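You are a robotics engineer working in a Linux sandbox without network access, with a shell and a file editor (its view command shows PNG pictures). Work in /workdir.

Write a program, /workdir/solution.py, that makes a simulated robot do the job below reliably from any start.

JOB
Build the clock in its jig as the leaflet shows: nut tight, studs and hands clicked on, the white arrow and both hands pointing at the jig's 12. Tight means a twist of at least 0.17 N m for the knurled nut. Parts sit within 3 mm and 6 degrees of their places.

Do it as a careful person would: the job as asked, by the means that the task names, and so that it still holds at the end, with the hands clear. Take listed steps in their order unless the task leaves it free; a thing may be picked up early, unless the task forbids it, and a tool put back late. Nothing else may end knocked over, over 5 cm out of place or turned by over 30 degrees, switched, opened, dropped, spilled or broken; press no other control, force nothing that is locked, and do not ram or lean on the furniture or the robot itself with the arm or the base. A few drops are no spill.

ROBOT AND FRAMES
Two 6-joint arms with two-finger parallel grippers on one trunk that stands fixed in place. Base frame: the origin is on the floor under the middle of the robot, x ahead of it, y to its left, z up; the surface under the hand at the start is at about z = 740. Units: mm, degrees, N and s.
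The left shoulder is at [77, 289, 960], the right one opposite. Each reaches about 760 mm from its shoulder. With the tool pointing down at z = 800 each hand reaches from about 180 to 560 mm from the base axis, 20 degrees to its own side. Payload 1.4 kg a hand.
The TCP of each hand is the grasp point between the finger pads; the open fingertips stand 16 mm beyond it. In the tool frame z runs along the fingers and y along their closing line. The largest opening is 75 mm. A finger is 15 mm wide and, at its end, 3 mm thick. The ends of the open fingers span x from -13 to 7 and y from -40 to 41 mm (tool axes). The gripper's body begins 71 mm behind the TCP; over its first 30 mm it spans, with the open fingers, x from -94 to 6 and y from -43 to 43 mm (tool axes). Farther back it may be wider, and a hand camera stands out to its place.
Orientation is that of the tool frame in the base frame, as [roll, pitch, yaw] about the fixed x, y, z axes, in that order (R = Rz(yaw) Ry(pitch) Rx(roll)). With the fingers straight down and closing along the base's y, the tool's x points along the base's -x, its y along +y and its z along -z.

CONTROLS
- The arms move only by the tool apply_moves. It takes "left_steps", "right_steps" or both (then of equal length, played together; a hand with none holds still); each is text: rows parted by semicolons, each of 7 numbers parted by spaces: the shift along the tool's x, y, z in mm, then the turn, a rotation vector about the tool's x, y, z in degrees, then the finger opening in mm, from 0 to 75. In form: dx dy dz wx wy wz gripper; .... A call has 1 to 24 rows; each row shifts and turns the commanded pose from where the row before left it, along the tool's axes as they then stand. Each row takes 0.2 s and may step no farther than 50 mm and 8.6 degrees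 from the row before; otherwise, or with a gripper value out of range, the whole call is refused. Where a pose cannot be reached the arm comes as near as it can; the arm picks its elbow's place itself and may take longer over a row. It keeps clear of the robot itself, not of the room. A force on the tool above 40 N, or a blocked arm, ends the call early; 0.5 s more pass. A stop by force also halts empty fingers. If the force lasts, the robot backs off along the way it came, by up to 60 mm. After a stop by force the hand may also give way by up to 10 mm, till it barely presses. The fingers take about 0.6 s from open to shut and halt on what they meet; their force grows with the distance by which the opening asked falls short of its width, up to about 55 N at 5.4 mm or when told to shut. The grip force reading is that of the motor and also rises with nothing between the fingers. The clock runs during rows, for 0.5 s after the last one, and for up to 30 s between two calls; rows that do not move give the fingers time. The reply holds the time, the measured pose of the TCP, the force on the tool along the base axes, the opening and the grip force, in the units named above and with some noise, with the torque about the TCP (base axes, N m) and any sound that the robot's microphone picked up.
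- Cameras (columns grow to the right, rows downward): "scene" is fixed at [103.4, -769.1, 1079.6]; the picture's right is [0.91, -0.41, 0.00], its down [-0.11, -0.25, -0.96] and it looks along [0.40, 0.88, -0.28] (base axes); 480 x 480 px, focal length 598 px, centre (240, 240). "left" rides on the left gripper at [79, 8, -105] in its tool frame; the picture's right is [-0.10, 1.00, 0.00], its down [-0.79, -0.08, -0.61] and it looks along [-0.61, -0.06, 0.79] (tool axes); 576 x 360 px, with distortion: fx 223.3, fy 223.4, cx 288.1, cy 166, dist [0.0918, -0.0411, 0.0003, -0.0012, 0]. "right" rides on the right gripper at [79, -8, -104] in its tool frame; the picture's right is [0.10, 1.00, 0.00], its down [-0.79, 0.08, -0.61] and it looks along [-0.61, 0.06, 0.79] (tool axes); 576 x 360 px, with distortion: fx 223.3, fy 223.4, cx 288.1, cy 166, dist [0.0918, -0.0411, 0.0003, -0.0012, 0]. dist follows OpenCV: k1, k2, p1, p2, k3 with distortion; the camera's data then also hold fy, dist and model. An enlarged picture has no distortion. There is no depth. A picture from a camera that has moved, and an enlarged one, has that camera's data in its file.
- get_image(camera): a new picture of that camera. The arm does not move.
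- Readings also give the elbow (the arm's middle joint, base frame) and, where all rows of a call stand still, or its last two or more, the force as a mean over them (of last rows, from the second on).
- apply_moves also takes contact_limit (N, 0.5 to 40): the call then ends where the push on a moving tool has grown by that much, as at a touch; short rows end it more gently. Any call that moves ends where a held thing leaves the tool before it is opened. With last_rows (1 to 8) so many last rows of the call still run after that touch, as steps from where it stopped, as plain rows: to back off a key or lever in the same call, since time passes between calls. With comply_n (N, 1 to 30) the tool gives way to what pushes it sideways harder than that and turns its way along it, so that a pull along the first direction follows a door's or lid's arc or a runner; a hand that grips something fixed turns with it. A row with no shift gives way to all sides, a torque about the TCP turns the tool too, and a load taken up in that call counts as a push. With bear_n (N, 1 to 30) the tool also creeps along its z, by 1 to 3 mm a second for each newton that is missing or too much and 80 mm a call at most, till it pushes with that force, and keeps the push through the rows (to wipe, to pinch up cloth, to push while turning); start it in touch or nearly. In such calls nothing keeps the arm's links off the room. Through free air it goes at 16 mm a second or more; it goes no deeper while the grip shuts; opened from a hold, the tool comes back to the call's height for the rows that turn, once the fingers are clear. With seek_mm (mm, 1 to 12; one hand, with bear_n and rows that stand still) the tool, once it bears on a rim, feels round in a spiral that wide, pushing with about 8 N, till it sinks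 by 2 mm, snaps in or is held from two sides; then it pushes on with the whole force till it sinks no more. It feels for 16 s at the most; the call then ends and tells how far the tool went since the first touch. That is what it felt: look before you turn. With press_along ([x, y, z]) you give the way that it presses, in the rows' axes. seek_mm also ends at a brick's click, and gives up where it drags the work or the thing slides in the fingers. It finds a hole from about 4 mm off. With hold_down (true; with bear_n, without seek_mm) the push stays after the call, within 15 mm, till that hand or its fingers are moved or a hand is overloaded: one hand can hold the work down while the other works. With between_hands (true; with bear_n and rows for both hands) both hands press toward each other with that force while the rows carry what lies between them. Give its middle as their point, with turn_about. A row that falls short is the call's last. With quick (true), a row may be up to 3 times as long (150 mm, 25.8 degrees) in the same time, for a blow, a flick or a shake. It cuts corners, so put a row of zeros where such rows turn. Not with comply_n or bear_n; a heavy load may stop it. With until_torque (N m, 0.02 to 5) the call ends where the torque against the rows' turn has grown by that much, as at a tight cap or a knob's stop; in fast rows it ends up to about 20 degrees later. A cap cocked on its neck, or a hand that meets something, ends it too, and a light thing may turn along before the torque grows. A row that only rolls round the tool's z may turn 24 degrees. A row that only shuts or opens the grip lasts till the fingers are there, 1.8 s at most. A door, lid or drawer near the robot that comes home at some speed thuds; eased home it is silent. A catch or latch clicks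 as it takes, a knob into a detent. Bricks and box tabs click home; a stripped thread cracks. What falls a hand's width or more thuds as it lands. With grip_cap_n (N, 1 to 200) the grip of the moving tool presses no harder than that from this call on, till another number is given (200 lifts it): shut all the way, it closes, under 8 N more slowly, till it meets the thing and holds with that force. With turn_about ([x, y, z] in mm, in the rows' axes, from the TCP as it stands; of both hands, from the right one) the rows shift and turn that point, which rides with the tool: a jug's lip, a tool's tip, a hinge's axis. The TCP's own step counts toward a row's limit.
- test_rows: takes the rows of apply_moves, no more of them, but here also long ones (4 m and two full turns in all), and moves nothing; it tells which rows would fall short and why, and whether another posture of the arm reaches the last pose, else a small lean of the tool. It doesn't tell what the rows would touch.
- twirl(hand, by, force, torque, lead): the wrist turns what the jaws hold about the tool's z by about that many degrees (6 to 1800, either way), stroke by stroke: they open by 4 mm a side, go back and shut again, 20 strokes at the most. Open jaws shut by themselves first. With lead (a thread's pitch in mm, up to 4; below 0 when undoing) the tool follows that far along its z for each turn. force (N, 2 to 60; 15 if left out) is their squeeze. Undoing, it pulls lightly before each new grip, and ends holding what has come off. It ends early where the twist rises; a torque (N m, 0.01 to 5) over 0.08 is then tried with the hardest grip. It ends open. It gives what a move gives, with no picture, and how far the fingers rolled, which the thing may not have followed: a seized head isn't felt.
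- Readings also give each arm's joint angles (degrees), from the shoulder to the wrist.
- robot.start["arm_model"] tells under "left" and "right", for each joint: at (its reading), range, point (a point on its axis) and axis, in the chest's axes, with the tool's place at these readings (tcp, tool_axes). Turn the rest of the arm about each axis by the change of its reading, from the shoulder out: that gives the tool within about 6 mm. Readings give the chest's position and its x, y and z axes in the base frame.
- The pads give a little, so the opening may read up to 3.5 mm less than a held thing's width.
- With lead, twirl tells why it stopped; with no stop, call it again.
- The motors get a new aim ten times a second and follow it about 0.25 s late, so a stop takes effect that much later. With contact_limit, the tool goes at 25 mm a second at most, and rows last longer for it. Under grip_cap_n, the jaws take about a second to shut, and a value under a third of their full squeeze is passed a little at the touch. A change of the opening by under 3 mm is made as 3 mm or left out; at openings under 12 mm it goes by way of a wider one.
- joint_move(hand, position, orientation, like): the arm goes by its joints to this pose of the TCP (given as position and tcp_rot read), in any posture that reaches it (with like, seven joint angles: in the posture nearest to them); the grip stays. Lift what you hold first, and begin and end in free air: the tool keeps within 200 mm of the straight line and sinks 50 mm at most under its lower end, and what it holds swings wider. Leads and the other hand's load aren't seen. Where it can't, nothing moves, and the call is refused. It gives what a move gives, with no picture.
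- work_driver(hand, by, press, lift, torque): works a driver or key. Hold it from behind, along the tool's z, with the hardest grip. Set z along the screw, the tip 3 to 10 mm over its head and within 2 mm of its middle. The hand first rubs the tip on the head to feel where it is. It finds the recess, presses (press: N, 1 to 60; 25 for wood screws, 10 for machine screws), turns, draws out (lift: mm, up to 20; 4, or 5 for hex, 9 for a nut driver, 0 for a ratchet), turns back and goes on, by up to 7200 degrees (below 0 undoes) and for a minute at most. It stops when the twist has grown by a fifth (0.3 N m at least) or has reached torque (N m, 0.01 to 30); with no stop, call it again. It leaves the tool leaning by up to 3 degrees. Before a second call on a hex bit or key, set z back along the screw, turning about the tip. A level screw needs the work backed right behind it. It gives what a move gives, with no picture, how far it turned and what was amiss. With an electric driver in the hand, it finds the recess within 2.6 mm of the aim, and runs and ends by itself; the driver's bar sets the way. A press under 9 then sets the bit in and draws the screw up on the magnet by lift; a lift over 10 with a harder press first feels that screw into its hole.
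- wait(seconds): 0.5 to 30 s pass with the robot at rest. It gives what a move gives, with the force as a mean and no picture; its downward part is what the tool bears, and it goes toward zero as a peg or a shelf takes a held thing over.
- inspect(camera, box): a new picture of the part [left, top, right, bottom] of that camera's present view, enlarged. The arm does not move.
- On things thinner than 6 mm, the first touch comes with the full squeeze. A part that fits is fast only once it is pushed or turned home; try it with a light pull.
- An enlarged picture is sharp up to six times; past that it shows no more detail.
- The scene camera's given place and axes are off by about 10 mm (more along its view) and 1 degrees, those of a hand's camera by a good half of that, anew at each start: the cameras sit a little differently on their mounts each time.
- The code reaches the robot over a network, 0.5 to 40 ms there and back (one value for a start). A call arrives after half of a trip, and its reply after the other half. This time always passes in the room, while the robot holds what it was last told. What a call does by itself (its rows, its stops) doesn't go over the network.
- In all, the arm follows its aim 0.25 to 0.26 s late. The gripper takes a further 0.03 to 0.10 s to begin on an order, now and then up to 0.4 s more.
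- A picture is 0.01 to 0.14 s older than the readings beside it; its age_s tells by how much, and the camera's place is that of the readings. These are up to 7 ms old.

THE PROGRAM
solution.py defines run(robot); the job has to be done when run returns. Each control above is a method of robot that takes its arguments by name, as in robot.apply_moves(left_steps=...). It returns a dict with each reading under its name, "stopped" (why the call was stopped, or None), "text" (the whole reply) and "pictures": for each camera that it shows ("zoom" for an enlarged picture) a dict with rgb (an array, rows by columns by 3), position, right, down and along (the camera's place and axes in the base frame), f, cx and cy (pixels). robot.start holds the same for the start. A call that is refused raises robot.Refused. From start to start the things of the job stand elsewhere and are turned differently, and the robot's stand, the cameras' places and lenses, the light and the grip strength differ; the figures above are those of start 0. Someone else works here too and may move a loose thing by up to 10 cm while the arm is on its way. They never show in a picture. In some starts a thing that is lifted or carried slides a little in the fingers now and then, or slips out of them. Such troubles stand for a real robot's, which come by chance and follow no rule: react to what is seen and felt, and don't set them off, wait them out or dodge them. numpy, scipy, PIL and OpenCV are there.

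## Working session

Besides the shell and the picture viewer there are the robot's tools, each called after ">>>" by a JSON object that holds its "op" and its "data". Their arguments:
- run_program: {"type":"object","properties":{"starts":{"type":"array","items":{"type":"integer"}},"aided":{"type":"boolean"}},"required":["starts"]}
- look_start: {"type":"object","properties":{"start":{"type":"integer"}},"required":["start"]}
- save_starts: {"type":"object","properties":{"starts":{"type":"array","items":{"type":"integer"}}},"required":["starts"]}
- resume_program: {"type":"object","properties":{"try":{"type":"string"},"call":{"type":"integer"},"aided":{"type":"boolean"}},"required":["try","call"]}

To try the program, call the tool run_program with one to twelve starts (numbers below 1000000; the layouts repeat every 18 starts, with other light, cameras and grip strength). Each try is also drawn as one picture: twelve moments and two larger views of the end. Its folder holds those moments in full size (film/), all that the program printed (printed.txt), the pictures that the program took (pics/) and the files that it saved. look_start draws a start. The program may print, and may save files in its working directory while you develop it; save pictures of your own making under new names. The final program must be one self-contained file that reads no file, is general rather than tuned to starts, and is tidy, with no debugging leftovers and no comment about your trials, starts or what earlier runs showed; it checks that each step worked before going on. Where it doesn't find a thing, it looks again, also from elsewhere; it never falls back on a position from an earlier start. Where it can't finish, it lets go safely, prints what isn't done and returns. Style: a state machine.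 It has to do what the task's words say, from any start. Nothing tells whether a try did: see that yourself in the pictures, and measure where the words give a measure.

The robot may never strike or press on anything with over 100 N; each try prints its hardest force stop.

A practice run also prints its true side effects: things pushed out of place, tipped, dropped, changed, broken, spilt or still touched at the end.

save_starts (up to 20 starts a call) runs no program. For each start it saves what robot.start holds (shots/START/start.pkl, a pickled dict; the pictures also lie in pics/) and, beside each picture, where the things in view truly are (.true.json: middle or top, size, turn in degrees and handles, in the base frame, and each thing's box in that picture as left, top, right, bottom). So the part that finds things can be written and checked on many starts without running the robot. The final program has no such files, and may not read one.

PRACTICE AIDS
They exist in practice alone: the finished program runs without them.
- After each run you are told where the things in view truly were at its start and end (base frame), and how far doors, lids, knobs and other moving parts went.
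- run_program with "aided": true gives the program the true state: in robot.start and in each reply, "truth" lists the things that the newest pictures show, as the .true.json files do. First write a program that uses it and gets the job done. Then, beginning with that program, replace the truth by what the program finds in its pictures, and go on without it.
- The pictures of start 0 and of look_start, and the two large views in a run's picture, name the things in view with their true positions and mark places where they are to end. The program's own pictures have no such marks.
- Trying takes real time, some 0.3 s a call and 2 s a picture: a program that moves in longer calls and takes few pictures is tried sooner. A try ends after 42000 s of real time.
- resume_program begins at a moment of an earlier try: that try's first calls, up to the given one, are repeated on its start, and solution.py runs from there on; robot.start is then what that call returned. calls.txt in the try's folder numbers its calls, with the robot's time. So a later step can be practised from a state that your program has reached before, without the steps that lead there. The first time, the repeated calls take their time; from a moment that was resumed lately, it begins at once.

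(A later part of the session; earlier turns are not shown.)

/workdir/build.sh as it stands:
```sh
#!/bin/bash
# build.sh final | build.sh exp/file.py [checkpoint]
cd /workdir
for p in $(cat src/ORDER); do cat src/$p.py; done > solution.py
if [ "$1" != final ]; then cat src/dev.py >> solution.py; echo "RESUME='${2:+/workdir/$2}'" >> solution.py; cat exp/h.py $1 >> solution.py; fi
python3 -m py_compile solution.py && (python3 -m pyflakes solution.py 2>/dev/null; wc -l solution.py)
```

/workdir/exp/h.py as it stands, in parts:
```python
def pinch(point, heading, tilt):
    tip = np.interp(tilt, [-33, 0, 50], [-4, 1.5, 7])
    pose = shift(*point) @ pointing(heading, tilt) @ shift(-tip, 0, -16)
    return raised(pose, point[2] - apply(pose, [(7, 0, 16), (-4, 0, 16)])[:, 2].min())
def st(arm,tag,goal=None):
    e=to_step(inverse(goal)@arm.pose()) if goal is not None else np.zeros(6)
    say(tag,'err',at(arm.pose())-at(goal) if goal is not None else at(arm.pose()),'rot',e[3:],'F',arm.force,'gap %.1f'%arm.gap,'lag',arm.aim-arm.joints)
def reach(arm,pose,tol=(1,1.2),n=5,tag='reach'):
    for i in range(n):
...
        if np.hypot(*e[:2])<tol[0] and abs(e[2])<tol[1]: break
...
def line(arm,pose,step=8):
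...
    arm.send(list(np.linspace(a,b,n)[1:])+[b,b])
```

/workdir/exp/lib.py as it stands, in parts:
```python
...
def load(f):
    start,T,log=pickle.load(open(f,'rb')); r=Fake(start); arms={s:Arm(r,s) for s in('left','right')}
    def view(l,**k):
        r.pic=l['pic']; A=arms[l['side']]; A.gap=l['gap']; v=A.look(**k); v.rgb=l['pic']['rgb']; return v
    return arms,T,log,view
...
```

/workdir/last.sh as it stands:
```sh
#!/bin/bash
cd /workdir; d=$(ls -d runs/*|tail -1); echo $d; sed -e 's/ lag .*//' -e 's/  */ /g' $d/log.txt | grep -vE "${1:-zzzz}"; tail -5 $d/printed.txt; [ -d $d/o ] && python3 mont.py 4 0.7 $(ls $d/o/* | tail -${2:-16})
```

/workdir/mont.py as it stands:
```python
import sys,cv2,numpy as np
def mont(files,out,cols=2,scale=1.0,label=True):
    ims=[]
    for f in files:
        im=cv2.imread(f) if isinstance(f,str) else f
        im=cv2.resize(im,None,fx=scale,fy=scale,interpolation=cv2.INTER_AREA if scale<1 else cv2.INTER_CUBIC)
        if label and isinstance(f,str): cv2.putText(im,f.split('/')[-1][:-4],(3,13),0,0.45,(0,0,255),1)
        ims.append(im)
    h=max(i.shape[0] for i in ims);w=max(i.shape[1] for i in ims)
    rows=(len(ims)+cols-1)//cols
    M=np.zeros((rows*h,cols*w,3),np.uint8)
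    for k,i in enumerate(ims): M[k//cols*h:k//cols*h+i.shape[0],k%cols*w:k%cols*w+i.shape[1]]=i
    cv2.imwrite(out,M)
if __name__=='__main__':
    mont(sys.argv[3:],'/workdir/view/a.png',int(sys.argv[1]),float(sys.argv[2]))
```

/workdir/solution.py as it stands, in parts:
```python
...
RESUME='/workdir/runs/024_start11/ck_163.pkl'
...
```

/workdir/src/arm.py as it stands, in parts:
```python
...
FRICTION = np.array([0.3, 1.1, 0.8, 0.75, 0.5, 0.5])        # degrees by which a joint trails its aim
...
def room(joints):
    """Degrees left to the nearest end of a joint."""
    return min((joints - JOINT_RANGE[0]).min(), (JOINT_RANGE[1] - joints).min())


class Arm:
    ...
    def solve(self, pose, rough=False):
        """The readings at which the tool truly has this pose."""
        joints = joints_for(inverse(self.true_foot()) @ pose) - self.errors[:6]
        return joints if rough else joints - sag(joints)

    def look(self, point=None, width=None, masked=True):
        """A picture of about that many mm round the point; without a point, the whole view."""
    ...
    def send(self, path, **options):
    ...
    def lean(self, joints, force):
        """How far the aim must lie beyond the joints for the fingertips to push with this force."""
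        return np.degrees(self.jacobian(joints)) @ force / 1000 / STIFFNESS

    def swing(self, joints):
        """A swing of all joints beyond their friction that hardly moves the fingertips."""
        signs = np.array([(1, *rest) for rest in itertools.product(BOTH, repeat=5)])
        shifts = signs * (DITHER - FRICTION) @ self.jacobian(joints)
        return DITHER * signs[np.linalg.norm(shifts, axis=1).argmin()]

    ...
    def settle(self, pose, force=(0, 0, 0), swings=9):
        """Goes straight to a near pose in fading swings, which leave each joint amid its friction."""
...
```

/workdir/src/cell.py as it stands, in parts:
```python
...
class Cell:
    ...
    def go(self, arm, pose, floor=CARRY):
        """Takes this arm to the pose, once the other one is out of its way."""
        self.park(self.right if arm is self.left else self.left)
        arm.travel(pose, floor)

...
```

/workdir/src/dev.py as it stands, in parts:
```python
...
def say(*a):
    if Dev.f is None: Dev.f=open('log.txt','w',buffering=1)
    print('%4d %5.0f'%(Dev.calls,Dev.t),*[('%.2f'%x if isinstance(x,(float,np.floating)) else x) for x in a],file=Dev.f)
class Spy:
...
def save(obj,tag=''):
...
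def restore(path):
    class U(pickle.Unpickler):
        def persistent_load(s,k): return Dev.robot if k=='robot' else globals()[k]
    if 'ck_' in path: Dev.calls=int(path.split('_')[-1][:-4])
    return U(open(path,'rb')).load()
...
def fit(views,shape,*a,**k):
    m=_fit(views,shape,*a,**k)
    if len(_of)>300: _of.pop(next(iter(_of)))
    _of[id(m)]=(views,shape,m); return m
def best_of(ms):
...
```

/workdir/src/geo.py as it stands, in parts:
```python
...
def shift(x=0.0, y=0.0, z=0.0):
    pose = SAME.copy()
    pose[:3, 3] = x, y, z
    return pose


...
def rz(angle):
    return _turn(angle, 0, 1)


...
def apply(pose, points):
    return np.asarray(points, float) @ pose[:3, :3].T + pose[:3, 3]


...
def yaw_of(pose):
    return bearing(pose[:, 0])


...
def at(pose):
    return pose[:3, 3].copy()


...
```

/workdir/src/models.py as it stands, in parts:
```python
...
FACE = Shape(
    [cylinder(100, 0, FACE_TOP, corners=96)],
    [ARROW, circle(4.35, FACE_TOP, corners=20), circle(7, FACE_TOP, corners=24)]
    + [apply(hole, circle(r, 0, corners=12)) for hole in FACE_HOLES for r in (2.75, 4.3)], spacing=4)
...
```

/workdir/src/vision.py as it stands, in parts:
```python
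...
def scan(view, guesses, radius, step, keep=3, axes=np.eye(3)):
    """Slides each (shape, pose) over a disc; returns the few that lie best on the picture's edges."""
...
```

```bash
cd /workdir && cat src/dev.py exp/h.py exp/f5.py exp/f7.py exp/lib.py
```

```text
# ================================================================ DEV HARNESS (not part of the final program)
import os, pickle, sys, time, traceback
cv2.setNumThreads(1)
try:
    import ctypes, glob as _g
    for _l in _g.glob(os.path.dirname(np.__file__)+'/../numpy.libs/libscipy_openblas*'): ctypes.CDLL(_l).scipy_openblas_set_num_threads64_(1)
except Exception as e: print(e)
np.set_printoptions(precision=2, suppress=True, linewidth=200)
class Dev:
    calls=0; t=0; pics=0; f=None; robot=None; t0=time.time(); overlays=True
def say(*a):
    if Dev.f is None: Dev.f=open('log.txt','w',buffering=1)
    print('%4d %5.0f'%(Dev.calls,Dev.t),*[('%.2f'%x if isinstance(x,(float,np.floating)) else x) for x in a],file=Dev.f)
class Spy:
    def __init__(s,robot): s.r=robot; s.start=robot.start; s.Refused=robot.Refused; Dev.robot=s
    def __getattr__(s,name):
        def call(**k):
            Dev.calls+=1; r=getattr(s.r,name)(**k); Dev.t=r.get('t',Dev.t); Dev.last=r
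            if name not in('inspect','get_image'):
                extra=[l for l in r['text'].split('\n') if l.strip() and not l.startswith(('left_','right_','t:','chest')) and 'joints allow a turn' not in l]
                if extra: say('   >>',name,' | '.join(extra)[:400])
            return r
        return call
def _names(): return {id(v):k for k,v in globals().items() if isinstance(v,Shape) or type(v).__name__=='Kind'}
def save(obj,tag=''):
    N=_names(); 
    class P(pickle.Pickler):
        def persistent_id(s,o):
            if o is Dev.robot: return 'robot'
            if isinstance(o,type) and globals().get(o.__name__) is o and o.__module__==Spy.__module__: return o.__name__
            return N.get(id(o))
    with open('ck_%d.pkl'%Dev.calls,'wb') as f: P(f).dump(obj)
    say('== checkpoint',tag,'real %.0f cpu %.0f'%(time.time()-Dev.t0,time.process_time()))
def restore(path):
    class U(pickle.Unpickler):
        def persistent_load(s,k): return Dev.robot if k=='robot' else globals()[k]
    if 'ck_' in path: Dev.calls=int(path.split('_')[-1][:-4])
    return U(open(path,'rb')).load()
_vinit=View.__init__
def _vi(s,arm,picture): _vinit(s,arm,picture); s.rgb=picture['rgb']; s.call=Dev.calls
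View.__init__=_vi
def overlay(v,items,text='',name=''):
    im=v.rgb[:,:,::-1].copy(); im[cv2.Canny(v.clear*255,1,2)>0]=(0,160,0)
    for (sh,T),col in zip(items,itertools.cycle([(255,0,255),(0,0,255),(0,255,0)])):
        im[v.index(v.project(v.outline(sh,T)[0]))]=col
    cv2.putText(im,'%d %s'%(v.call,text),(4,350),0,.55,(0,0,255),1); os.makedirs('o',exist_ok=True)
    cv2.imwrite('o/%04d%s.jpg'%(v.call,name),im,[cv2.IMWRITE_JPEG_QUALITY,93,cv2.IMWRITE_JPEG_SAMPLING_FACTOR,cv2.IMWRITE_JPEG_SAMPLING_FACTOR_444])
_fit,_best=fit,best_of; _of={}
def fit(views,shape,*a,**k):
    m=_fit(views,shape,*a,**k)
    if len(_of)>300: _of.pop(next(iter(_of)))
    _of[id(m)]=(views,shape,m); return m
def best_of(ms):
    m=_best(list(ms))
    if id(m) in _of:
        views,shape,_=_of[id(m)]; n=_names().get(id(shape),'?'); who=sys._getframe(1).f_code.co_name
        say('   see',who,n,'%.2f/%.2f'%(m.score,m.seen),at(m.pose).round(1),'yaw %.1f lean %.1f'%(yaw_of(m.pose),lean_of(m.pose)))
        with open('views.pkl','ab') as f: pickle.dump((who,n,m.pose,m.score,[pack(v) for v in views]),f)
        if Dev.overlays: overlay(views[-1],[(shape,m.pose)],'%s %s %.2f'%(who,n,m.score),n)
    _of.clear(); return m

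def pack(v): return dict(call=v.call,eye=v.eye,tool=v.tool,focal=v.focal,centre=v.centre,side=v.arm.side,joints=v.joints,gap=v.arm.gap,clear=cv2.imencode('.png',v.clear)[1],rgb=cv2.imencode('.jpg',v.rgb,[cv2.IMWRITE_JPEG_QUALITY,97,cv2.IMWRITE_JPEG_SAMPLING_FACTOR,cv2.IMWRITE_JPEG_SAMPLING_FACTOR_444])[1])

def pinch(point, heading, tilt):
    tip = np.interp(tilt, [-33, 0, 50], [-4, 1.5, 7])
    pose = shift(*point) @ pointing(heading, tilt) @ shift(-tip, 0, -16)
    return raised(pose, point[2] - apply(pose, [(7, 0, 16), (-4, 0, 16)])[:, 2].min())
def st(arm,tag,goal=None):
    e=to_step(inverse(goal)@arm.pose()) if goal is not None else np.zeros(6)
    say(tag,'err',at(arm.pose())-at(goal) if goal is not None else at(arm.pose()),'rot',e[3:],'F',arm.force,'gap %.1f'%arm.gap,'lag',arm.aim-arm.joints)
def reach(arm,pose,tol=(1,1.2),n=5,tag='reach'):
    for i in range(n):
        arm.settle(pose); st(arm,tag,pose); e=at(arm.pose())-at(pose); arm.learn(pose)
        if np.hypot(*e[:2])<tol[0] and abs(e[2])<tol[1]: break
def locate(arm,shape,guess,radius,spread,yaws=(0,)):
    view=arm.look(apply(guess,shape.middle),2.2*shape.radius+2*radius)
    gs=scan(view,[(shape,guess@rz(y)) for y in yaws],radius,max(.5,radius/16))+[(shape,guess)]
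    return best_of(fit([view],*g,spread,(10,7,5,3,2,2)) for g in gs)
def in_hand(arm,shape,held,spread=(2,.3,2,.5,5,.5)):
    tool=arm.pose(); guess=tool@held
    view=arm.look(apply(guess,shape.middle),2.2*shape.radius+10); tool=view.tool; guess=tool@held
    gs=scan(view,[(shape,guess)],5,.5,axes=view.eye)+[(shape,guess)]
    m=best_of(fit([view],*g,spread,(10,7,5,3,2,2),axes=tool) for g in gs)
    new=inverse(tool)@m.pose; say('in hand',at(new),'change',at(new)-at(held),to_step(new@inverse(held))[3:]); return new
def rough(cell,p,jig):
    return np.array(p,float)+np.r_[apply(cell.places['jig'],[10,0,0])[:2]-jig,0]
def choose(cell,arm,poses,low,gap,free_yaw=False,tilts=(15,10,20,5,25,0,30,35,40,45,-10,-20,-28)):
    for t in tilts:
        c=[]
        for h in range(0,360,10):
            G=pinch(np.array([0,0,low]),h,t)
            if all(cell.free(arm,p@G,gap,0) for p in poses): c.append((min(room(arm.solve(p@G)) for p in poses)-.1*sum(abs(arm.solve(p@G)[5]) for p in poses),min(room(arm.solve(p@G)) for p in poses),h))
        c=[x for x in c if x[1]>12]
        if c: h=max(c)[2]; say('grasp',h,t,max(c)); return pinch(np.array([0,0,low]),h,t)
def pick(cell,arm,shape,guess,G,width,force=30,yaws=(0,),sp=(5,5,1,.5,.5,.01),radius=12,tolz=1.5):
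    arm.opening=min(75,width+20)
    cell.go(arm,raised(guess@G,CARRY+20-(guess@G)[2,3])); reach(arm,raised(guess@G,35),n=1)
    p=locate(arm,shape,guess,radius,sp,yaws).pose
    reach(arm,p@G,(2,tolz)); p=locate(arm,shape,p,2,sp).pose
    arm.set_opening(0,grip_cap_n=force); st(arm,'shut',p@G); held=inverse(arm.pose())@p; held[1,3]=0
    reach(arm,raised(p@G,25),n=1); held=in_hand(arm,shape,held); return held
def let_go(arm,w):
    arm.settle(arm.pose(),swings=2); arm.set_opening(w); st(arm,'open'); arm.settle(raised(arm.pose(),60),swings=1)
def put(cell,arm,shape,held,goal,entry,target=None,force=3,deep=None):
    arm.settle(raised(arm.pose(),CARRY+40-arm.pose()[2,3]),swings=1)
    cell.go(arm,raised(goal@inverse(held),entry+40),CARRY+20)
    reach(arm,raised(goal@inverse(held),entry+8),n=1); held=in_hand(arm,shape,held)
    if target: goal=target(goal,held)
    T=goal@inverse(held)
    def sunk(): return arm.pose()[2,3]-T[2,3]<(deep or entry-3)
    for i in range(6):
        reach(arm,raised(T,entry+4),(1,3),n=2 if i==0 else 1)
        arm.settle(raised(T,entry-1),(0,0,-force)); st(arm,'land',T)
        if sunk(): break
        in_hand(arm,shape,held)
        arm.stir(raised(T,entry-1),force,force); st(arm,'stir',T)
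        if sunk(): break
    arm.settle(T,(0,0,-force)); st(arm,'down',T)
    held=in_hand(arm,shape,held); return held,goal
def rim(h,p,side,d): return rz(h)@shift(-116+d,0,3)@ry(90+p)@rz(90*side)
def line(arm,pose,step=8):
    a=arm.aim; b=arm.solve(pose)+arm.bias; n=2+int(np.linalg.norm(at(arm.as_read(a))-at(arm.as_read(b)))/step)
    arm.send(list(np.linspace(a,b,n)[1:])+[b,b])
def run(robot):
    r=Spy(robot); cell=restore(RESUME); L,R=cell.arms; jig=cell.places['jig']; face=cell.places['face']
    cell.go=lambda arm,pose,floor=CARRY: arm.travel(pose,floor)
    cell.vantage(R,at(raised(cell.mv,40)),400,30,20); del cell.go
    v=R.look(at(raised(cell.mv,20)),240); v.cover(MOVEMENT,cell.mv,3); jr=best_of([fit([v],JIG,jig,[3,3,3,.5,.5,.5])]).pose
    mv=locate(R,MOVEMENT,jr@inverse(jig)@raised(cell.mv,1),2,(1,1,.3,.1,.1,1)).pose
    def watch(tag,held):
        g=L.pose()@held; v=R.look(at(g),170); v.cover(gripper(6),L.pose(),4)
        m=best_of(fit([v],*x,[5,5,5,3,3,3],(12,10,8,6,4,3,2,2)) for x in scan(v,[(FACE,g)],12,2)+[(FACE,g)])
        new=inverse(L.pose())@m.pose; say(tag,'face rel shaft',at(m.pose)-at(mv),'slip',to_step(inverse(held)@new)); return new
    d=32; g=shift(*at(face))@rim(-14,14,-1,d)
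    hq=[(p,h) for p in (4,5,6,7,8,9) for h in range(-100,-40,2) if cell.free(L,shift(*at(mv))@shift(z=38)@rz(h)@ry(p)@rim(0,0,-1,d),12,0,['face'])]; say(hq)
    L.set_opening(0,grip_cap_n=200); st(L,'shut',g)
    held=inverse(shift(*at(face))@rim(-14,0,-1,d))@face
    line(L,raised(g,140)); st(L,'lifted',raised(g,140))
    top=shift(*at(mv))@shift(z=PIN_TOP)@rz(hq[0][1])@ry(hq[0][0])@rim(0,0,-1,d)
    line(L,raised(top,70),15); L.travel(raised(top,70),CARRY); reach(L,raised(top,25),n=2); held=watch('hover',held)
    save((cell,held,mv,top),'hover')
    def at_h(z): return shift(*(at(mv)+[0,0,z]-at(top@held)))@top
    reach(L,at_h(PIN_TOP+8),n=2); held=watch('low',held)
    L.settle(at_h(THREAD_TOP)); st(L,'thread',at_h(THREAD_TOP)); held=watch('thread',held)
    L.settle(at_h(THREAD_TOP-6),(0,0,-1)); st(L,'down',at_h(THREAD_TOP)); held=watch('down',held)
    save((cell,held,mv,top),'down')
    L.settle(L.pose(),swings=2); L.set_opening(14); held=watch('open',held); f=L.pose()@held
    line(L,L.pose()@shift(z=-45),4); st(L,'out'); line(L,raised(L.pose(),90))
    watch('left',inverse(L.pose())@shift(*at(mv))@shift(z=20)@rz(yaw_of(f))); save((cell,mv,f),'face')
def see_face(arm,g,yaws=(0,)):
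    v=arm.look(at(g),260)
    return best_of(fit([v],*x,[3,3,3,1,1,3],(10,8,6,4,3,2,2)) for x in scan(v,[(FACE,g@rz(y)) for y in yaws],6,2)+[(FACE,g)]).pose
def run(robot):
    r=Spy(robot); cell,mv,f=restore(RESUME); L,R=cell.arms; jig=cell.places['jig']; L.bias=R.bias=np.zeros(6)
    f=shift(*at(jig))@shift(z=42)@rz(-62)
    L.opening=0; L.send([L.aim]*3,grip_cap_n=10)
    for mode,turn in ((15,25),(0,25),(15,None),(15,None)):
        turn=turn or yaw_of(jig)-yaw_of(f)
        P=lambda a,z=0: pinch(apply(f@rz(210+mode+a),[84,0,6+z]),-30,20)
        cell.go(L,raised(P(0),25),800); reach(L,raised(P(0),12),n=1); f=see_face(L,f)
        L.settle(P(0),(0,0,-4)); st(L,'press',P(0))
        qs=[L.solve(P(a)) for a in np.linspace(0,turn,12)]
        L.send([q+L.bias+L.lean(q,[0,0,-4])+.6*L.swing(qs[0])*(-1)**i for i,q in enumerate(qs)]); L.settle(P(turn),(0,0,-4),4); st(L,'dragged',P(turn))
        see_face(L,f,range(0,26,5))
        line(L,raised(L.pose(),25)); f=see_face(L,f,range(0,26,5))
    save((cell,f),'spun')
import sys,pickle,glob,time,os
os.environ['OMP_NUM_THREADS']=os.environ['OPENBLAS_NUM_THREADS']='1'
sys.path.insert(0,'/workdir')
from mont import mont
for part in open('/workdir/src/ORDER').read().split(): exec(compile(open(f'/workdir/src/{part}.py').read(),f'/workdir/src/{part}.py','exec'))
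np.set_printoptions(precision=2,suppress=True,linewidth=200)
class Fake:
    def __init__(s,start): s.start=start
    def inspect(s,**k): return {'pictures':{'zoom':s.pic}}
def load(f):
    start,T,log=pickle.load(open(f,'rb')); r=Fake(start); arms={s:Arm(r,s) for s in('left','right')}
    def view(l,**k):
        r.pic=l['pic']; A=arms[l['side']]; A.gap=l['gap']; v=A.look(**k); v.rgb=l['pic']['rgb']; return v
    return arms,T,log,view
def draw(v,items,up=1,gamma=1,text=''):
    rgb=v.rgb if hasattr(v,'rgb') else cv2.cvtColor(v.lab,cv2.COLOR_Lab2RGB)*255
    im=(255*(rgb[:,:,::-1]/255)**gamma).astype(np.uint8); im[cv2.Canny(v.clear*255,1,2)>0]=(0,160,0)
    im=cv2.resize(im,None,fx=up,fy=up,interpolation=cv2.INTER_CUBIC)
    for (sh,T),col in zip(items,itertools.cycle([(255,0,255)])):
        for u in v.project(v.outline(sh,T)[0]):
            x,y=np.round((u+.5)*up-.5).astype(int)
            if 0<=x<im.shape[1] and 0<=y<im.shape[0]: im[y,x]=col
    cv2.putText(im,text,(4,16),0,.55,(0,0,255),1)
    return im
class _A:
    def __init__(s,d): s.d=d; s.joints=d['joints']; s.side=d['side']; s.gap=d['gap']
    def camera(s): return s.d['eye']
    def pose(s): return s.d['tool']
def unpack(d):
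    rgb=cv2.imdecode(d['rgb'],1); v=View(_A(d),dict(rgb=rgb,f=d['focal'],cx=d['centre'][0]+.5,cy=d['centre'][1]+.5)); v.rgb=rgb; v.clear=cv2.imdecode(d['clear'],0); v.call=d['call']; return v
def seen(pattern,names=None,who=None):
    for fn in sorted(glob.glob(f'/workdir/runs/{pattern}/views.pkl')):
        f=open(fn,'rb')
        while True:
            try: w,n,pose,score,vs=pickle.load(f)
            except EOFError: break
            if (names is None or n in names.split()) and (who is None or w in who.split()): yield fn.split('/')[-2],w,n,pose,score,[unpack(d) for d in vs]
```

```bash
cd /workdir && ls runs runs/025_start11 runs/025_start11/film && cat runs/025_start11/log.txt && ls start0/pics && cat src/kin.py | head -30
```

```text
runs:
002_start3
003_start0
004_start0
004_start11
004_start4
005_start11
006_start11
007_start11
007_start8
008_start11
009_start15
010_start20
010_start21
010_start24
010_start27
010_start31
010_start32
010_start34
010_start35
011_start11
011_start2
012_start11
013_start11
014_start11
015_start11
016_start11
017_start11
018_start11
019_start11
020_start11
021_start11
022_start11
023_start11
024_start11
025_start11

runs/025_start11:
calls.txt
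ck_207.pkl
film
film.png
log.txt
o
pics
printed.txt
solution.py
views.pkl

runs/025_start11/film:
00_287s.png
01_303s.png
02_303s.png
03_322s.png
04_341s.png
05_341s.png
06_360s.png
07_360s.png
08_381s.png
09_402s.png
10_402s.png
11_405s.png
 170   352 reach err [-1.8  -0.18 -0.99] rot [-0.03  0.03 -0.14] F [ 0.8 -0.4 -0.4] gap 0.0 lag [ 0.21  0.11 -0.42  0.29  0.1   0.34]
 171   352    see see_face FACE 0.86/0.67 [396.6 149.1 782.6] yaw -60.6 lean 0.2
 172   355 press err [-3.48  1.48 -0.26] rot [ 0.27  1.12 -0.08] F [-0.9  0.7  4.9] gap 0.0 lag [ 0.06  0.75  0.64 -0.41 -0.22  0.2 ]
 174   360 dragged err [-5.28 10.53 -2.14] rot [-1.57  2.56  0.19] F [-1.   1.1  4.5] gap 0.0 lag [-0.2   0.61  0.54 -1.63  1.42 -0.21]
 175   360    see see_face FACE 0.38/0.66 [395.7 144.8 783.4] yaw -56.6 lean 0.2
 177   361    see see_face FACE 0.83/0.76 [396.6 146.6 783.1] yaw -57.1 lean 0.2
 180   366 reach err [-0.43 -0.56 -0.98] rot [ 0.2  -0.01 -0.05] F [-1.5  0.  -1.1] gap 0.0 lag [ 0.02 -0.14 -0.12  0.27 -0.2   0.06]
 181   366    see see_face FACE 0.86/0.66 [396.1 146.9 782.4] yaw -57.1 lean 0.2
 182   370 press err [-3.26  2.55  0.35] rot [0.2  0.79 0.02] F [-1.7 -0.2  6. ] gap 0.0 lag [-0.28  0.94  0.51 -0.16 -0.4  -0.28]
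 184   374 dragged err [-1.83  8.35 -0.57] rot [-1.65  1.39  0.15] F [1.3 0.7 4.3] gap 0.0 lag [-0.28  0.71  0.62 -0.61  1.42 -0.36]
 185   374    see see_face FACE 0.85/0.65 [395.  144.9 781.9] yaw -54.2 lean 0.3
 187   376    see see_face FACE 0.83/0.76 [395.  146.8 783.1] yaw -53.8 lean 0.2
 190   381 reach err [-1.1   0.42 -0.49] rot [ 0.02  0.29 -0.26] F [-0.9 -0.5 -0.6] gap 0.0 lag [-0.02 -0.06 -0.01 -0.21 -0.02  0.24]
 191   381    see see_face FACE 0.83/0.76 [395.4 147.4 782.4] yaw -53.7 lean 0.2
 192   384 press err [-4.62  1.95 -1.64] rot [0.01 0.72 0.38] F [-1.7  0.6  4.2] gap 0.0 lag [ 0.17  0.89  0.08  0.25  0.02 -0.03]
 194   388 dragged err [-21.61  20.32  -4.57] rot [-1.43  6.18  0.63] F [-1.4  2.2  7.9] gap 0.0 lag [-0.12  1.14 -0.17 -5.2   0.61 -0.27]
 195   388    see see_face FACE 0.32/0.73 [396.8 145.7 782.4] yaw -42.9 lean 0.6
 197   390    see see_face FACE 0.74/0.74 [397.6 146.6 782.9] yaw -36.5 lean 0.3
 200   395 reach err [-0.43  0.85 -1.28] rot [-0.04  0.09 -0.05] F [ 0.3  0.9 -1.3] gap 0.0 lag [-0.08 -0.12 -0.22  0.25  0.01 -0.03]
 201   395    see see_face FACE 0.82/0.79 [398.  147.6 782.2] yaw -36.0 lean 0.1
 202   399 press err [-4.39  2.08 -0.37] rot [0.07 0.98 0.11] F [-0.4  0.4  4.7] gap 0.0 lag [ 0.02  0.92  0.36 -0.13 -0.1  -0.03]
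 204   403 dragged err [-23.68  24.9   -4.19] rot [-2.42  7.13  0.78] F [-3.7  2.7  8.4] gap 0.0 lag [-0.14  1.15 -0.24 -6.09  1.55 -0.49]
 205   403    see see_face FACE 0.35/0.69 [396.9 145.7 781.6] yaw -31.8 lean 0.5
 207   405    see see_face FACE 0.80/0.71 [397.8 146.6 782.9] yaw -31.6 lean 0.2
 207   405 == checkpoint spun real 103 cpu 2
000_left.json
000_left.png
000_right.json
000_right.png
000_scene.json
000_scene.png
import numpy as np, cv2, pickle, time
from scipy.spatial.transform import Rotation as Rot
from scipy.optimize import least_squares
SIDE={'left':-1.0,'right':1.0}
def rx(a):
    c,s=np.cos(np.radians(a)),np.sin(np.radians(a)); return np.array([[1,0,0],[0,c,-s],[0,s,c]])
def ry(a):
    c,s=np.cos(np.radians(a)),np.sin(np.radians(a)); return np.array([[c,0,s],[0,1,0],[-s,0,c]])
def rz(a):
    c,s=np.cos(np.radians(a)),np.sin(np.radians(a)); return np.array([[c,-s,0],[s,c,0],[0,0,1]])
def fk(side,q):
    A=rz(q[0]); W=A@ry(q[1]+q[2]+q[3]); R=W@rx(q[4])@rz(q[5])
    p=np.array([60,-300*SIDE[side],960.])+A@([20,0,0]+ry(q[1])@[0,0,264]+ry(q[1]+q[2])@[-60,0,245])+W@[0,0,74]+R@[44,0,166.3]
    return p,R
def ik(side,p,R):
    w=p-R@[44,0,166.3]-[60,-300*SIDE[side],960.]
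    a=np.degrees(np.arctan2(w[1],w[0])); L=rz(-a)@R
    pitch=np.degrees(np.arctan2(L[0,2],L[2,2]))%360
    M=ry(-pitch)@L
    b=np.degrees(np.arctan2(-M[1,2],M[2,2])); r=np.degrees(np.arctan2(-M[0,1],M[0,0]))
    x,_,z=rz(-a)@w-[20,0,0]-ry(pitch)@[0,0,74]
    l1,l2=264,np.hypot(60,245); c=(x*x+z*z-l1*l1-l2*l2)/(2*l1*l2)
    if abs(c)>1: return None
    e=np.arccos(c); s=np.degrees(np.arctan2(x,z)-np.arctan2(l2*np.sin(e),l1+l2*c)); e=np.degrees(e+np.arctan2(60,245))
    return np.array([a,s,e,pitch-s-e,b,r])
def jread(side,r):
    j=r[side+'_joint angles'];k=SIDE[side]
    return np.array([k*j[0],j[1],j[3],j[4],k*(j[5]-90),k*j[6]])
def pread(side,r):
    return np.array(r[side+'_position']),Rot.from_euler('xyz',r[side+'_tcp_rot'],degrees=True).as_matrix()
```

View /workdir/start0/pics/000_scene.png

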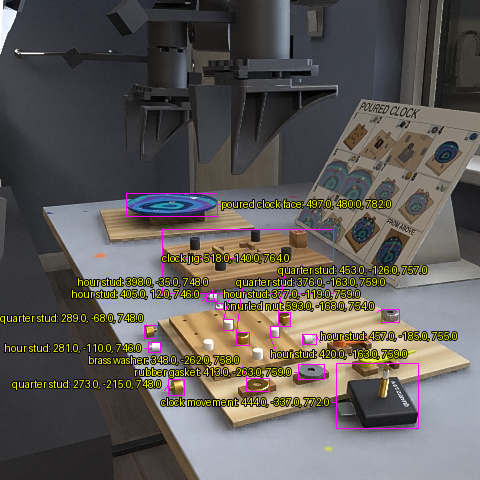

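```bash
cd /workdir && cat mont.py && ./last.sh zzz 12 >/dev/null; ls runs/025_start11/o
```

```text
import sys,cv2,numpy as np
def mont(files,out,cols=2,scale=1.0,label=True):
    ims=[]
    for f in files:
        im=cv2.imread(f) if isinstance(f,str) else f
        im=cv2.resize(im,None,fx=scale,fy=scale,interpolation=cv2.INTER_AREA if scale<1 else cv2.INTER_CUBIC)
        if label and isinstance(f,str): cv2.putText(im,f.split('/')[-1][:-4],(3,13),0,0.45,(0,0,255),1)
        ims.append(im)
    h=max(i.shape[0] for i in ims);w=max(i.shape[1] for i in ims)
    rows=(len(ims)+cols-1)//cols
    M=np.zeros((rows*h,cols*w,3),np.uint8)
    for k,i in enumerate(ims): M[k//cols*h:k//cols*h+i.shape[0],k%cols*w:k%cols*w+i.shape[1]]=i
    cv2.imwrite(out,M)
if __name__=='__main__':
    mont(sys.argv[3:],'/workdir/view/a.png',int(sys.argv[1]),float(sys.argv[2]))
0171FACE.jpg
0175FACE.jpg
0177FACE.jpg
0181FACE.jpg
0185FACE.jpg
0187FACE.jpg
0191FACE.jpg
0195FACE.jpg
0197FACE.jpg
0201FACE.jpg
0205FACE.jpg
0207FACE.jpg
```

View /workdir/runs/025_start11/film.png

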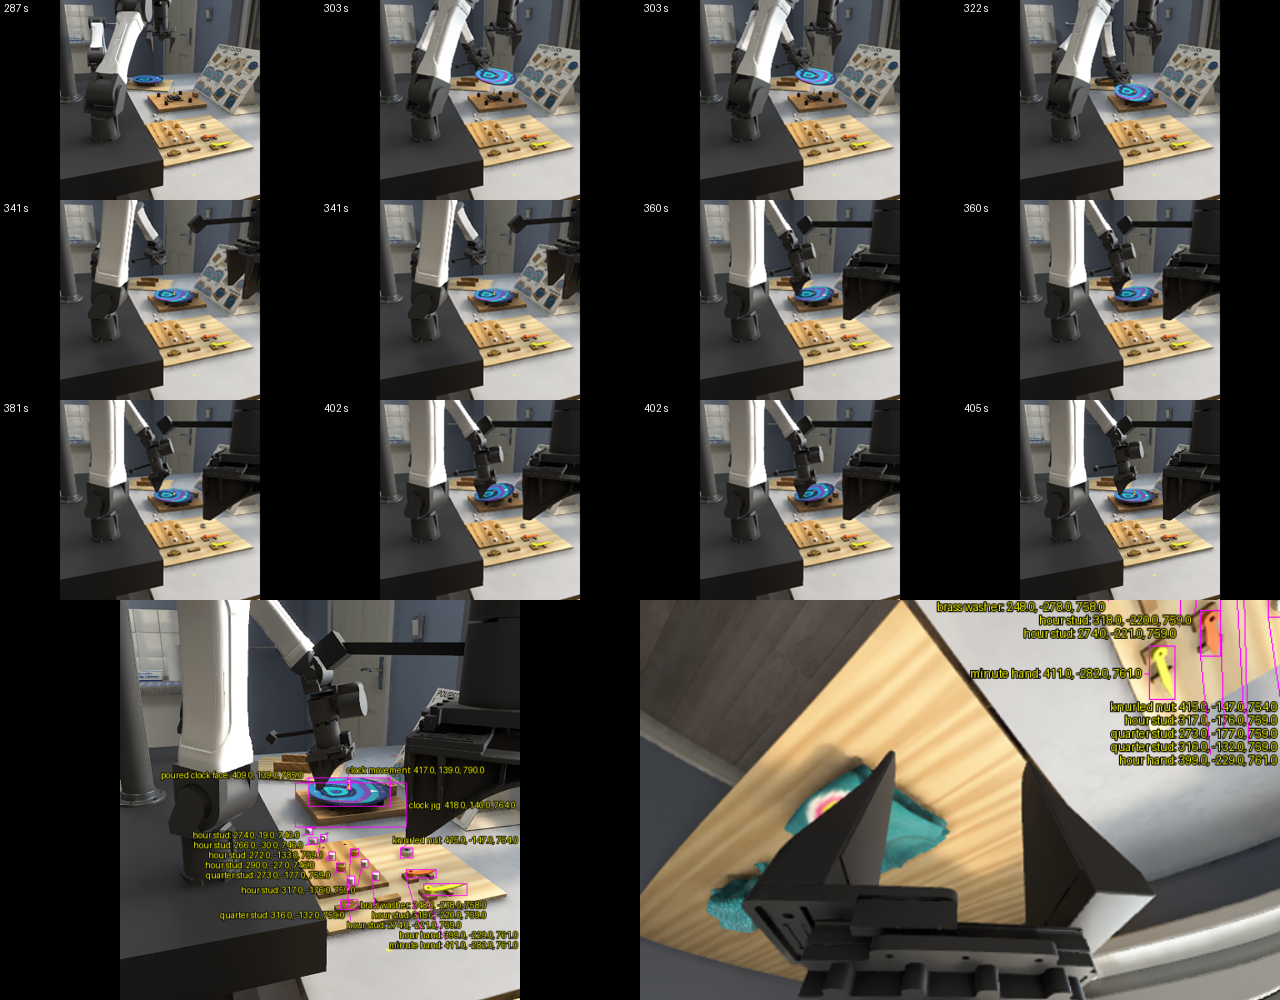

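```bash
cd /workdir && python3 -c "
import cv2,numpy as np
from mont import mont
ims=[cv2.imread('runs/025_start11/film/'+f) for f in ('06_360s.png','08_381s.png','09_402s.png','11_405s.png')]
print(ims[0].shape)
h=ims[0].shape[0]
mont([i[int(h*.25):int(h*.65),int(h*.35):int(h*.8)] for i in ims],'view/a.png',4,1.6)
"; sed -n 1,6p runs/025_start11/calls.txt | cut -c1-200
```

```text
(400, 640, 3)
1 0.7 s joint_move
2 1.4 s joint_move
3 5.0 s apply_moves
4 7.9 s apply_moves
5 7.9 s inspect
6 10.9 s apply_moves
```

View /workdir/view/a.png

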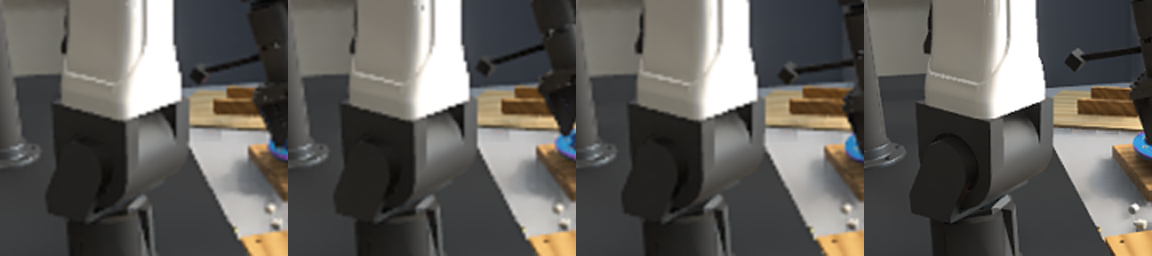

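```bash
cd /workdir && python3 -c "
import cv2,numpy as np
from mont import mont
ims=[cv2.imread('runs/025_start11/film/'+f) for f in ('06_360s.png','08_381s.png','09_402s.png','11_405s.png')]
mont([i[140:280,260:440] for i in ims],'view/a.png',2,3)
"
```

```text
(no output)
```

View /workdir/view/a.png

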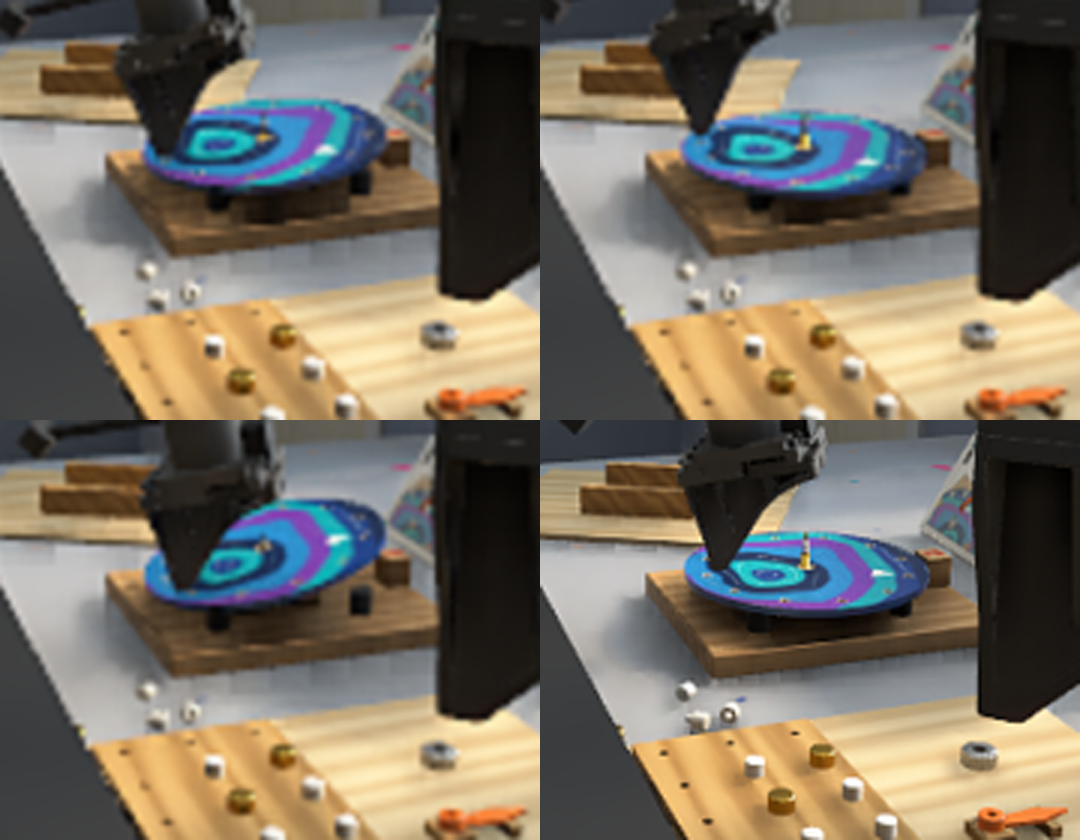

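```bash
cd /workdir
cat > exp/f8.py <<'E'
def see_face(arm,g,yaws=(0,)):
    v=arm.look(at(g),260)
    return best_of(fit([v],*x,[3,3,3,1,1,3],(10,8,6,4,3,2,2)) for x in scan(v,[(FACE,g@rz(y)) for y in yaws],6,2)+[(FACE,g)]).pose
def run(robot):
    r=Spy(robot); cell,f=restore(RESUME); L,R=cell.arms; jig=cell.places['jig']; L.bias=R.bias=np.zeros(6)
    say('jig',at(jig),yaw_of(jig))
    for side,N,turn in ((90,3,-20),(180,3,20),(90,2,-20),(90,3,None),(90,3,None),(90,3,None)):
        turn=turn or yaw_of(jig)-yaw_of(f)
        a0=(-90 if side==90 else 60)-turn/2
        c=shift(*at(f))
        P=lambda a,out=0,z=0: c@rz(a0+a)@pinch(np.array([104.5+out,0,z-4]),side if side==90 else 0,0)
        say('--- turn',turn,'room',room(L.solve(P(0))),room(L.solve(P(turn))))
        cell.go(L,P(0,10,30),800); reach(L,P(0,6),n=1); f=see_face(L,f)
        F=lambda a: apply(rz(a0+a),[-N,0,0])
        L.settle(P(0),F(0),4); st(L,'press',P(0))
        A=np.linspace(0,turn,4+int(abs(turn)/3)); qs=[L.solve(P(a)) for a in A]
        L.send([q+L.bias+L.lean(q,F(a))+.5*L.swing(qs[0])*(-1)**i for i,(q,a) in enumerate(zip(qs,A))]); L.settle(P(turn),F(turn),4); st(L,'dragged',P(turn))
        g=f@rz(turn)
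        see_face(L,g,range(-12,13,4))
        line(L,P(turn,10)); line(L,P(turn,10,30)); f=see_face(L,g,range(-12,13,4)); say('short by',yaw_of(g)-yaw_of(f))
    save((cell,f),'spun')
E
./build.sh exp/f8.py runs/025_start11/ck_207.pkl
```

```text
1005 solution.py
```

>>> {"op": "resume_program", "data": {"try": "025_start11", "call": 207}}

```text
start 11: the program ran to its end; ended at 512 s after 66 calls; force stops 0; side effects: none; picture: runs/026_start11/film.png
truly, at the start (base frame, mm): clock jig middle [418.0, 140.0, 764.0], turned -90.0 degrees; clock movement middle [440.0, -55.0, 777.0], turned -9.0 degrees; rubber gasket middle [313.0, -276.0, 759.0], turned -89.0 degrees; poured clock face middle [369.0, 503.0, 782.0], turned -93.0 degrees; brass washer middle [248.0, -278.0, 758.0], turned -89.0 degrees; knurled nut middle [415.0, -147.0, 754.0], turned -13.0 degrees; quarter stud middle [200.0, -62.0, 757.0], turned -65.0 degrees; hour stud middle [272.0, -133.0, 759.0], turned -89.0 degrees; hour stud middle [317.0, -176.0, 759.0], turned -89.0 degrees; quarter stud middle [193.0, -254.0, 748.0], turned 29.0 degrees; hour stud middle [290.0, -27.0, 746.0], turned 146.0 degrees; hour stud middle [192.0, 46.0, 746.0], turned 169.0 degrees; quarter stud middle [273.0, -177.0, 759.0], turned -89.0 degrees; hour stud middle [318.0, -220.0, 759.0], turned -89.0 degrees; hour stud middle [274.0, 19.0, 746.0], turned -139.0 degrees; quarter stud middle [316.0, -132.0, 759.0], turned -89.0 degrees
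truly, at the end (base frame, mm): clock jig middle [418.0, 140.0, 764.0], turned -90.0 degrees; clock movement middle [416.0, 141.0, 790.0], turned -90.0 degrees; poured clock face middle [408.0, 141.0, 785.0], turned -89.0 degrees; brass washer middle [248.0, -278.0, 758.0], turned -89.0 degrees; knurled nut middle [415.0, -147.0, 754.0], turned -13.0 degrees; hour stud middle [272.0, -133.0, 759.0], turned -89.0 degrees; hour stud middle [317.0, -176.0, 759.0], turned -89.0 degrees; hour stud middle [290.0, -27.0, 746.0], turned 146.0 degrees; quarter stud middle [273.0, -177.0, 759.0], turned -89.0 degrees; hour stud middle [318.0, -220.0, 759.0], turned -89.0 degrees; hour stud middle [274.0, 19.0, 746.0], turned -139.0 degrees; quarter stud middle [316.0, -132.0, 759.0], turned -89.0 degrees; hour stud middle [266.0, -30.0, 746.0], turned -39.0 degrees; hour stud middle [274.0, -221.0, 759.0], turned -89.0 degrees; hour hand middle [399.0, -229.0, 761.0], turned -89.0 degrees; minute hand middle [411.0, -282.0, 761.0], turned -89.0 degrees
```

```bash
cd /workdir && ./last.sh zzz 12
```

```text
runs/026_start11
 207 0 jig [397.85 146.42 740. ] 0.65
 207 0 --- turn -20 room 32.71 36.95
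 210 414 reach err [-1.02 0.09 -1.98] rot [-0.27 0.14 0.11] F [ 2. -1.4 -0.6] gap 0.0
 211 414 see see_face FACE 0.82/0.53 [397.2 145.1 782.9] yaw -31.6 lean 0.1
 212 417 press err [ 1.69 5.67 -1.36] rot [-1.05 -0.43 0.07] F [-0.4 -2.1 -0.7] gap 0.0
 214 421 dragged err [ 3.08 4.92 -2.87] rot [-1.11 -0.46 0.01] F [ 0. -1.7 -1.2] gap 0.0
 215 421 see see_face FACE 0.76/0.51 [395. 151.8 783.1] yaw -48.2 lean 0.3
 218 424 see see_face FACE 0.78/0.60 [394.5 147.9 783.4] yaw -48.4 lean 0.0
 218 424 short by -3.19
 218 424 --- turn 20 room 39.95 42.15
 221 432 reach err [-0.97 0.58 -1.72] rot [-0.24 0.14 0.21] F [ 0.9 -0.4 -0.3] gap 0.0
 222 432 see see_face FACE 0.91/0.34 [396.3 147.4 782.6] yaw -48.3 lean 0.0
 223 435 press err [-2.35 -2.61 -1.57] rot [-0.11 0.71 -0.14] F [-1.7 2.1 -1.3] gap 0.0
 225 439 dragged err [-1.96 -3.53 -1.05] rot [0.01 0.89 0.1 ] F [-1.1 2.6 0. ] gap 0.0
 226 439 see see_face FACE 0.75/0.35 [393.5 143. 783.6] yaw -31.1 lean 0.6
 229 443 see see_face FACE 0.92/0.31 [395.6 145.1 783.2] yaw -29.7 lean 0.1
 229 443 short by 1.42
 229 443 --- turn -20 room 32.90 37.07
 232 452 reach err [-0.85 -0.53 0.43] rot [-0.18 0.19 0. ] F [-0.8 0.2 0.4] gap 0.0
 233 452 see see_face FACE 0.81/0.56 [394.9 145.2 782.4] yaw -29.7 lean 0.1
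 234 455 press err [ 0.39 5.58 -0.36] rot [-1.05 -0.17 0.16] F [ 2.2 -2.4 0.6] gap 0.0
 236 459 dragged err [ 2.04 5.89 -0.69] rot [-1.01 -0.2 -0.1 ] F [ 0. -0.4 -0.7] gap 0.0
 237 459 see see_face FACE 0.66/0.51 [395.6 150.6 782.4] yaw -44.9 lean 0.2
 240 462 see see_face FACE 0.71/0.59 [394.4 148.3 783.3] yaw -44.6 lean 0.1
 240 462 short by -5.08
 240 462 --- turn 45.24 room 40.63 31.65
 243 469 reach err [-0.5 0.01 -0.55] rot [ 0.09 0.12 -0.03] F [-0.4 0.4 -0.1] gap 0.0
 244 469 see see_face FACE 0.76/0.54 [394.9 149.6 782.3] yaw -44.1 lean 0.1
 245 471 press err [2.66 4.27 0.13] rot [-1.33 -0.23 0.2 ] F [ 0. -2.8 0.8] gap 0.0
 247 477 dragged err [ 0.49 3.46 -0.8 ] rot [-0.71 -0.21 0.24] F [-0.6 -1. 0.9] gap 0.0
 248 477 see see_face FACE 0.71/0.52 [395.3 150.4 782.6] yaw 0.0 lean 0.6
 251 481 see see_face FACE 0.76/0.59 [395. 146.4 783.3] yaw -0.8 lean 0.2
 251 481 short by 1.90
 251 481 --- turn 1.43 room 35.22 34.92
 254 487 reach err [-0.77 -0.03 -0.97] rot [-0.2 0.24 0.02] F [ 1.4 -1.3 -0.5] gap 0.0
 255 487 see see_face FACE 0.79/0.55 [395.7 147.8 782.8] yaw -1.1 lean 0.1
 256 490 press err [ 0.79 5.37 -1.38] rot [-0.86 -0.05 -0.14] F [-0.2 -2.9 -0.6] gap 0.0
 258 493 dragged err [ 0.48 5.48 -1.99] rot [-1.08 -0.13 0.1 ] F [-3.6 0.1 -0.6] gap 0.0
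 259 493 see see_face FACE 0.78/0.50 [395.7 151.3 783. ] yaw 0.8 lean 0.3
 262 496 see see_face FACE 0.79/0.58 [395.3 147.2 783.4] yaw 0.6 lean 0.0
 262 496 short by -0.30
 262 496 --- turn 0.06 room 35.10 35.09
 265 502 reach err [-1.1 0.93 -2.93] rot [-0.28 0.61 -0.01] F [-1.3 1.2 0.9] gap 0.0
 266 502 see see_face FACE 0.79/0.54 [396.3 149.2 782.5] yaw 0.8 lean 0.1
 267 505 press err [0.97 4.97 0.41] rot [-0.89 -0.48 -0.04] F [-0.1 -2.2 -1.3] gap 0.0
 269 508 dragged err [ 1.25 5.08 -0.2 ] rot [-0.89 -0.67 0.12] F [ 0.2 -2.8 -1.3] gap 0.0
 270 508 see see_face FACE 0.75/0.51 [395.9 151.7 783. ] yaw 1.9 lean 0.1
 273 512 see see_face FACE 0.80/0.59 [395.5 147.3 783.2] yaw 1.7 lean 0.1
 273 512 short by -0.80
 273 512 == checkpoint spun real 183 cpu 2
```

```bash
cd /workdir
cat exp/c2.py; cat > exp/d1.py <<'E'
import json,glob,numpy as np
def truth(s):
    T={}
    out=[]
    for f in glob.glob(f'/workdir/shots/{s}/**/*.true.json',recursive=True):
        d=json.load(open(f)); d=d if isinstance(d,list) else d.get('things',d)
        for t in d:
            if not any(o['name']==t['name'] and o['middle']==t['middle'] for o in out): out.append(t)
    return out
if __name__=='__main__':
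  for s in range(18):
    T=truth(s); g=lambda n:[np.array(t['middle']) for t in T if n in t['name']]
    d=lambda p:'%3d/%3d'%(np.hypot(p[0]-60,p[1]-300),np.hypot(p[0]-60,p[1]+300))
    y=lambda n:[t.get('turn',t.get('turned')) for t in T if n in t['name']]
    print('%2d'%s,' '.join(n[:4]+' '+(d(g(n)[0]) if g(n) else '   -   ') for n in('jig','face','movement','gasket','washer','nut')),'jig',g('jig')[0][:2],'wash',g('washer')[0][:2] if g('washer') else '', 'studs L',sorted(int(np.hypot(p[0]-60,p[1]-300)) for p in g('stud'))[::3])
  print(T[0])
E
python3 exp/d1.py
```

```text
exec(open('/workdir/exp/lib.py').read())
import json
def truth(s):
    T={}
    for f in glob.glob(f'/workdir/shots/{s}/pics/*.true.json'):
        d=json.load(open(f))
        for t in (d if isinstance(d,list) else d.get('things',d)): T[(t['name'],tuple(t['centre']))]=t
    return list(T.values())
foot=shift(60,300,960)
def rim(h,p,side): return rz(h)@shift(-96,0,3)@ry(90+p)@rz(90*side)
def ok(T):
    q=joints_for(inverse(foot)@T); F=foot@links(q)
    if room(q)<5 or np.linalg.norm(at(F[-1])-at(T))>1: return False
    pts=np.vstack([np.linspace(at(F[i]),at(F[i+1]),6) for i in (2,3)])
    return PLATFORM.distance(pts).min()>45 and PLATFORM.distance(apply(T,gripper(20).cloud)).min()>12
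if __name__=='__main__':
  for s in range(18):
    T={t['name']:t for t in truth(s)}; f=T['poured clock face']; j=T['clock jig']; J=shift(*j['centre'][:2],794)@rz(j['yaw']+90)@shift(-10)
    print(s,'face',f['centre'][:2],'jig',at(J)[:2].round(),'12dir',wrap(j['yaw']+90),'turn',wrap(j['yaw']-f['yaw']))
    for side in (1,-1):
        print('   ',''.join('#' if ok(shift(*f['centre'][:2],779)@rim(h,11,side)) else '.' for h in range(-180,180,10)),''.join('#' if ok(shift(*at(J))@rim(h,0,side)) else '.' for h in range(-180,180,10)))Traceback (most recent call last):
  File "/workdir/exp/d1.py", line 12, in <module>
    T=truth(s); g=lambda n:[np.array(t['middle']) for t in T if n in t['name']]
  File "/workdir/exp/d1.py", line 8, in truth
    if not any(o['name']==t['name'] and o['middle']==t['middle'] for o in out): out.append(t)
           ~~~^^^^^^^^^^^^^^^^^^^^^^^^^^^^^^^^^^^^^^^^^^^^^^^^^^^^^^^^^^^^^^^^
  File "/workdir/exp/d1.py", line 8, in <genexpr>
    if not any(o['name']==t['name'] and o['middle']==t['middle'] for o in out): out.append(t)
                                        ~^^^^^^^^^^
KeyError: 'middle'
```

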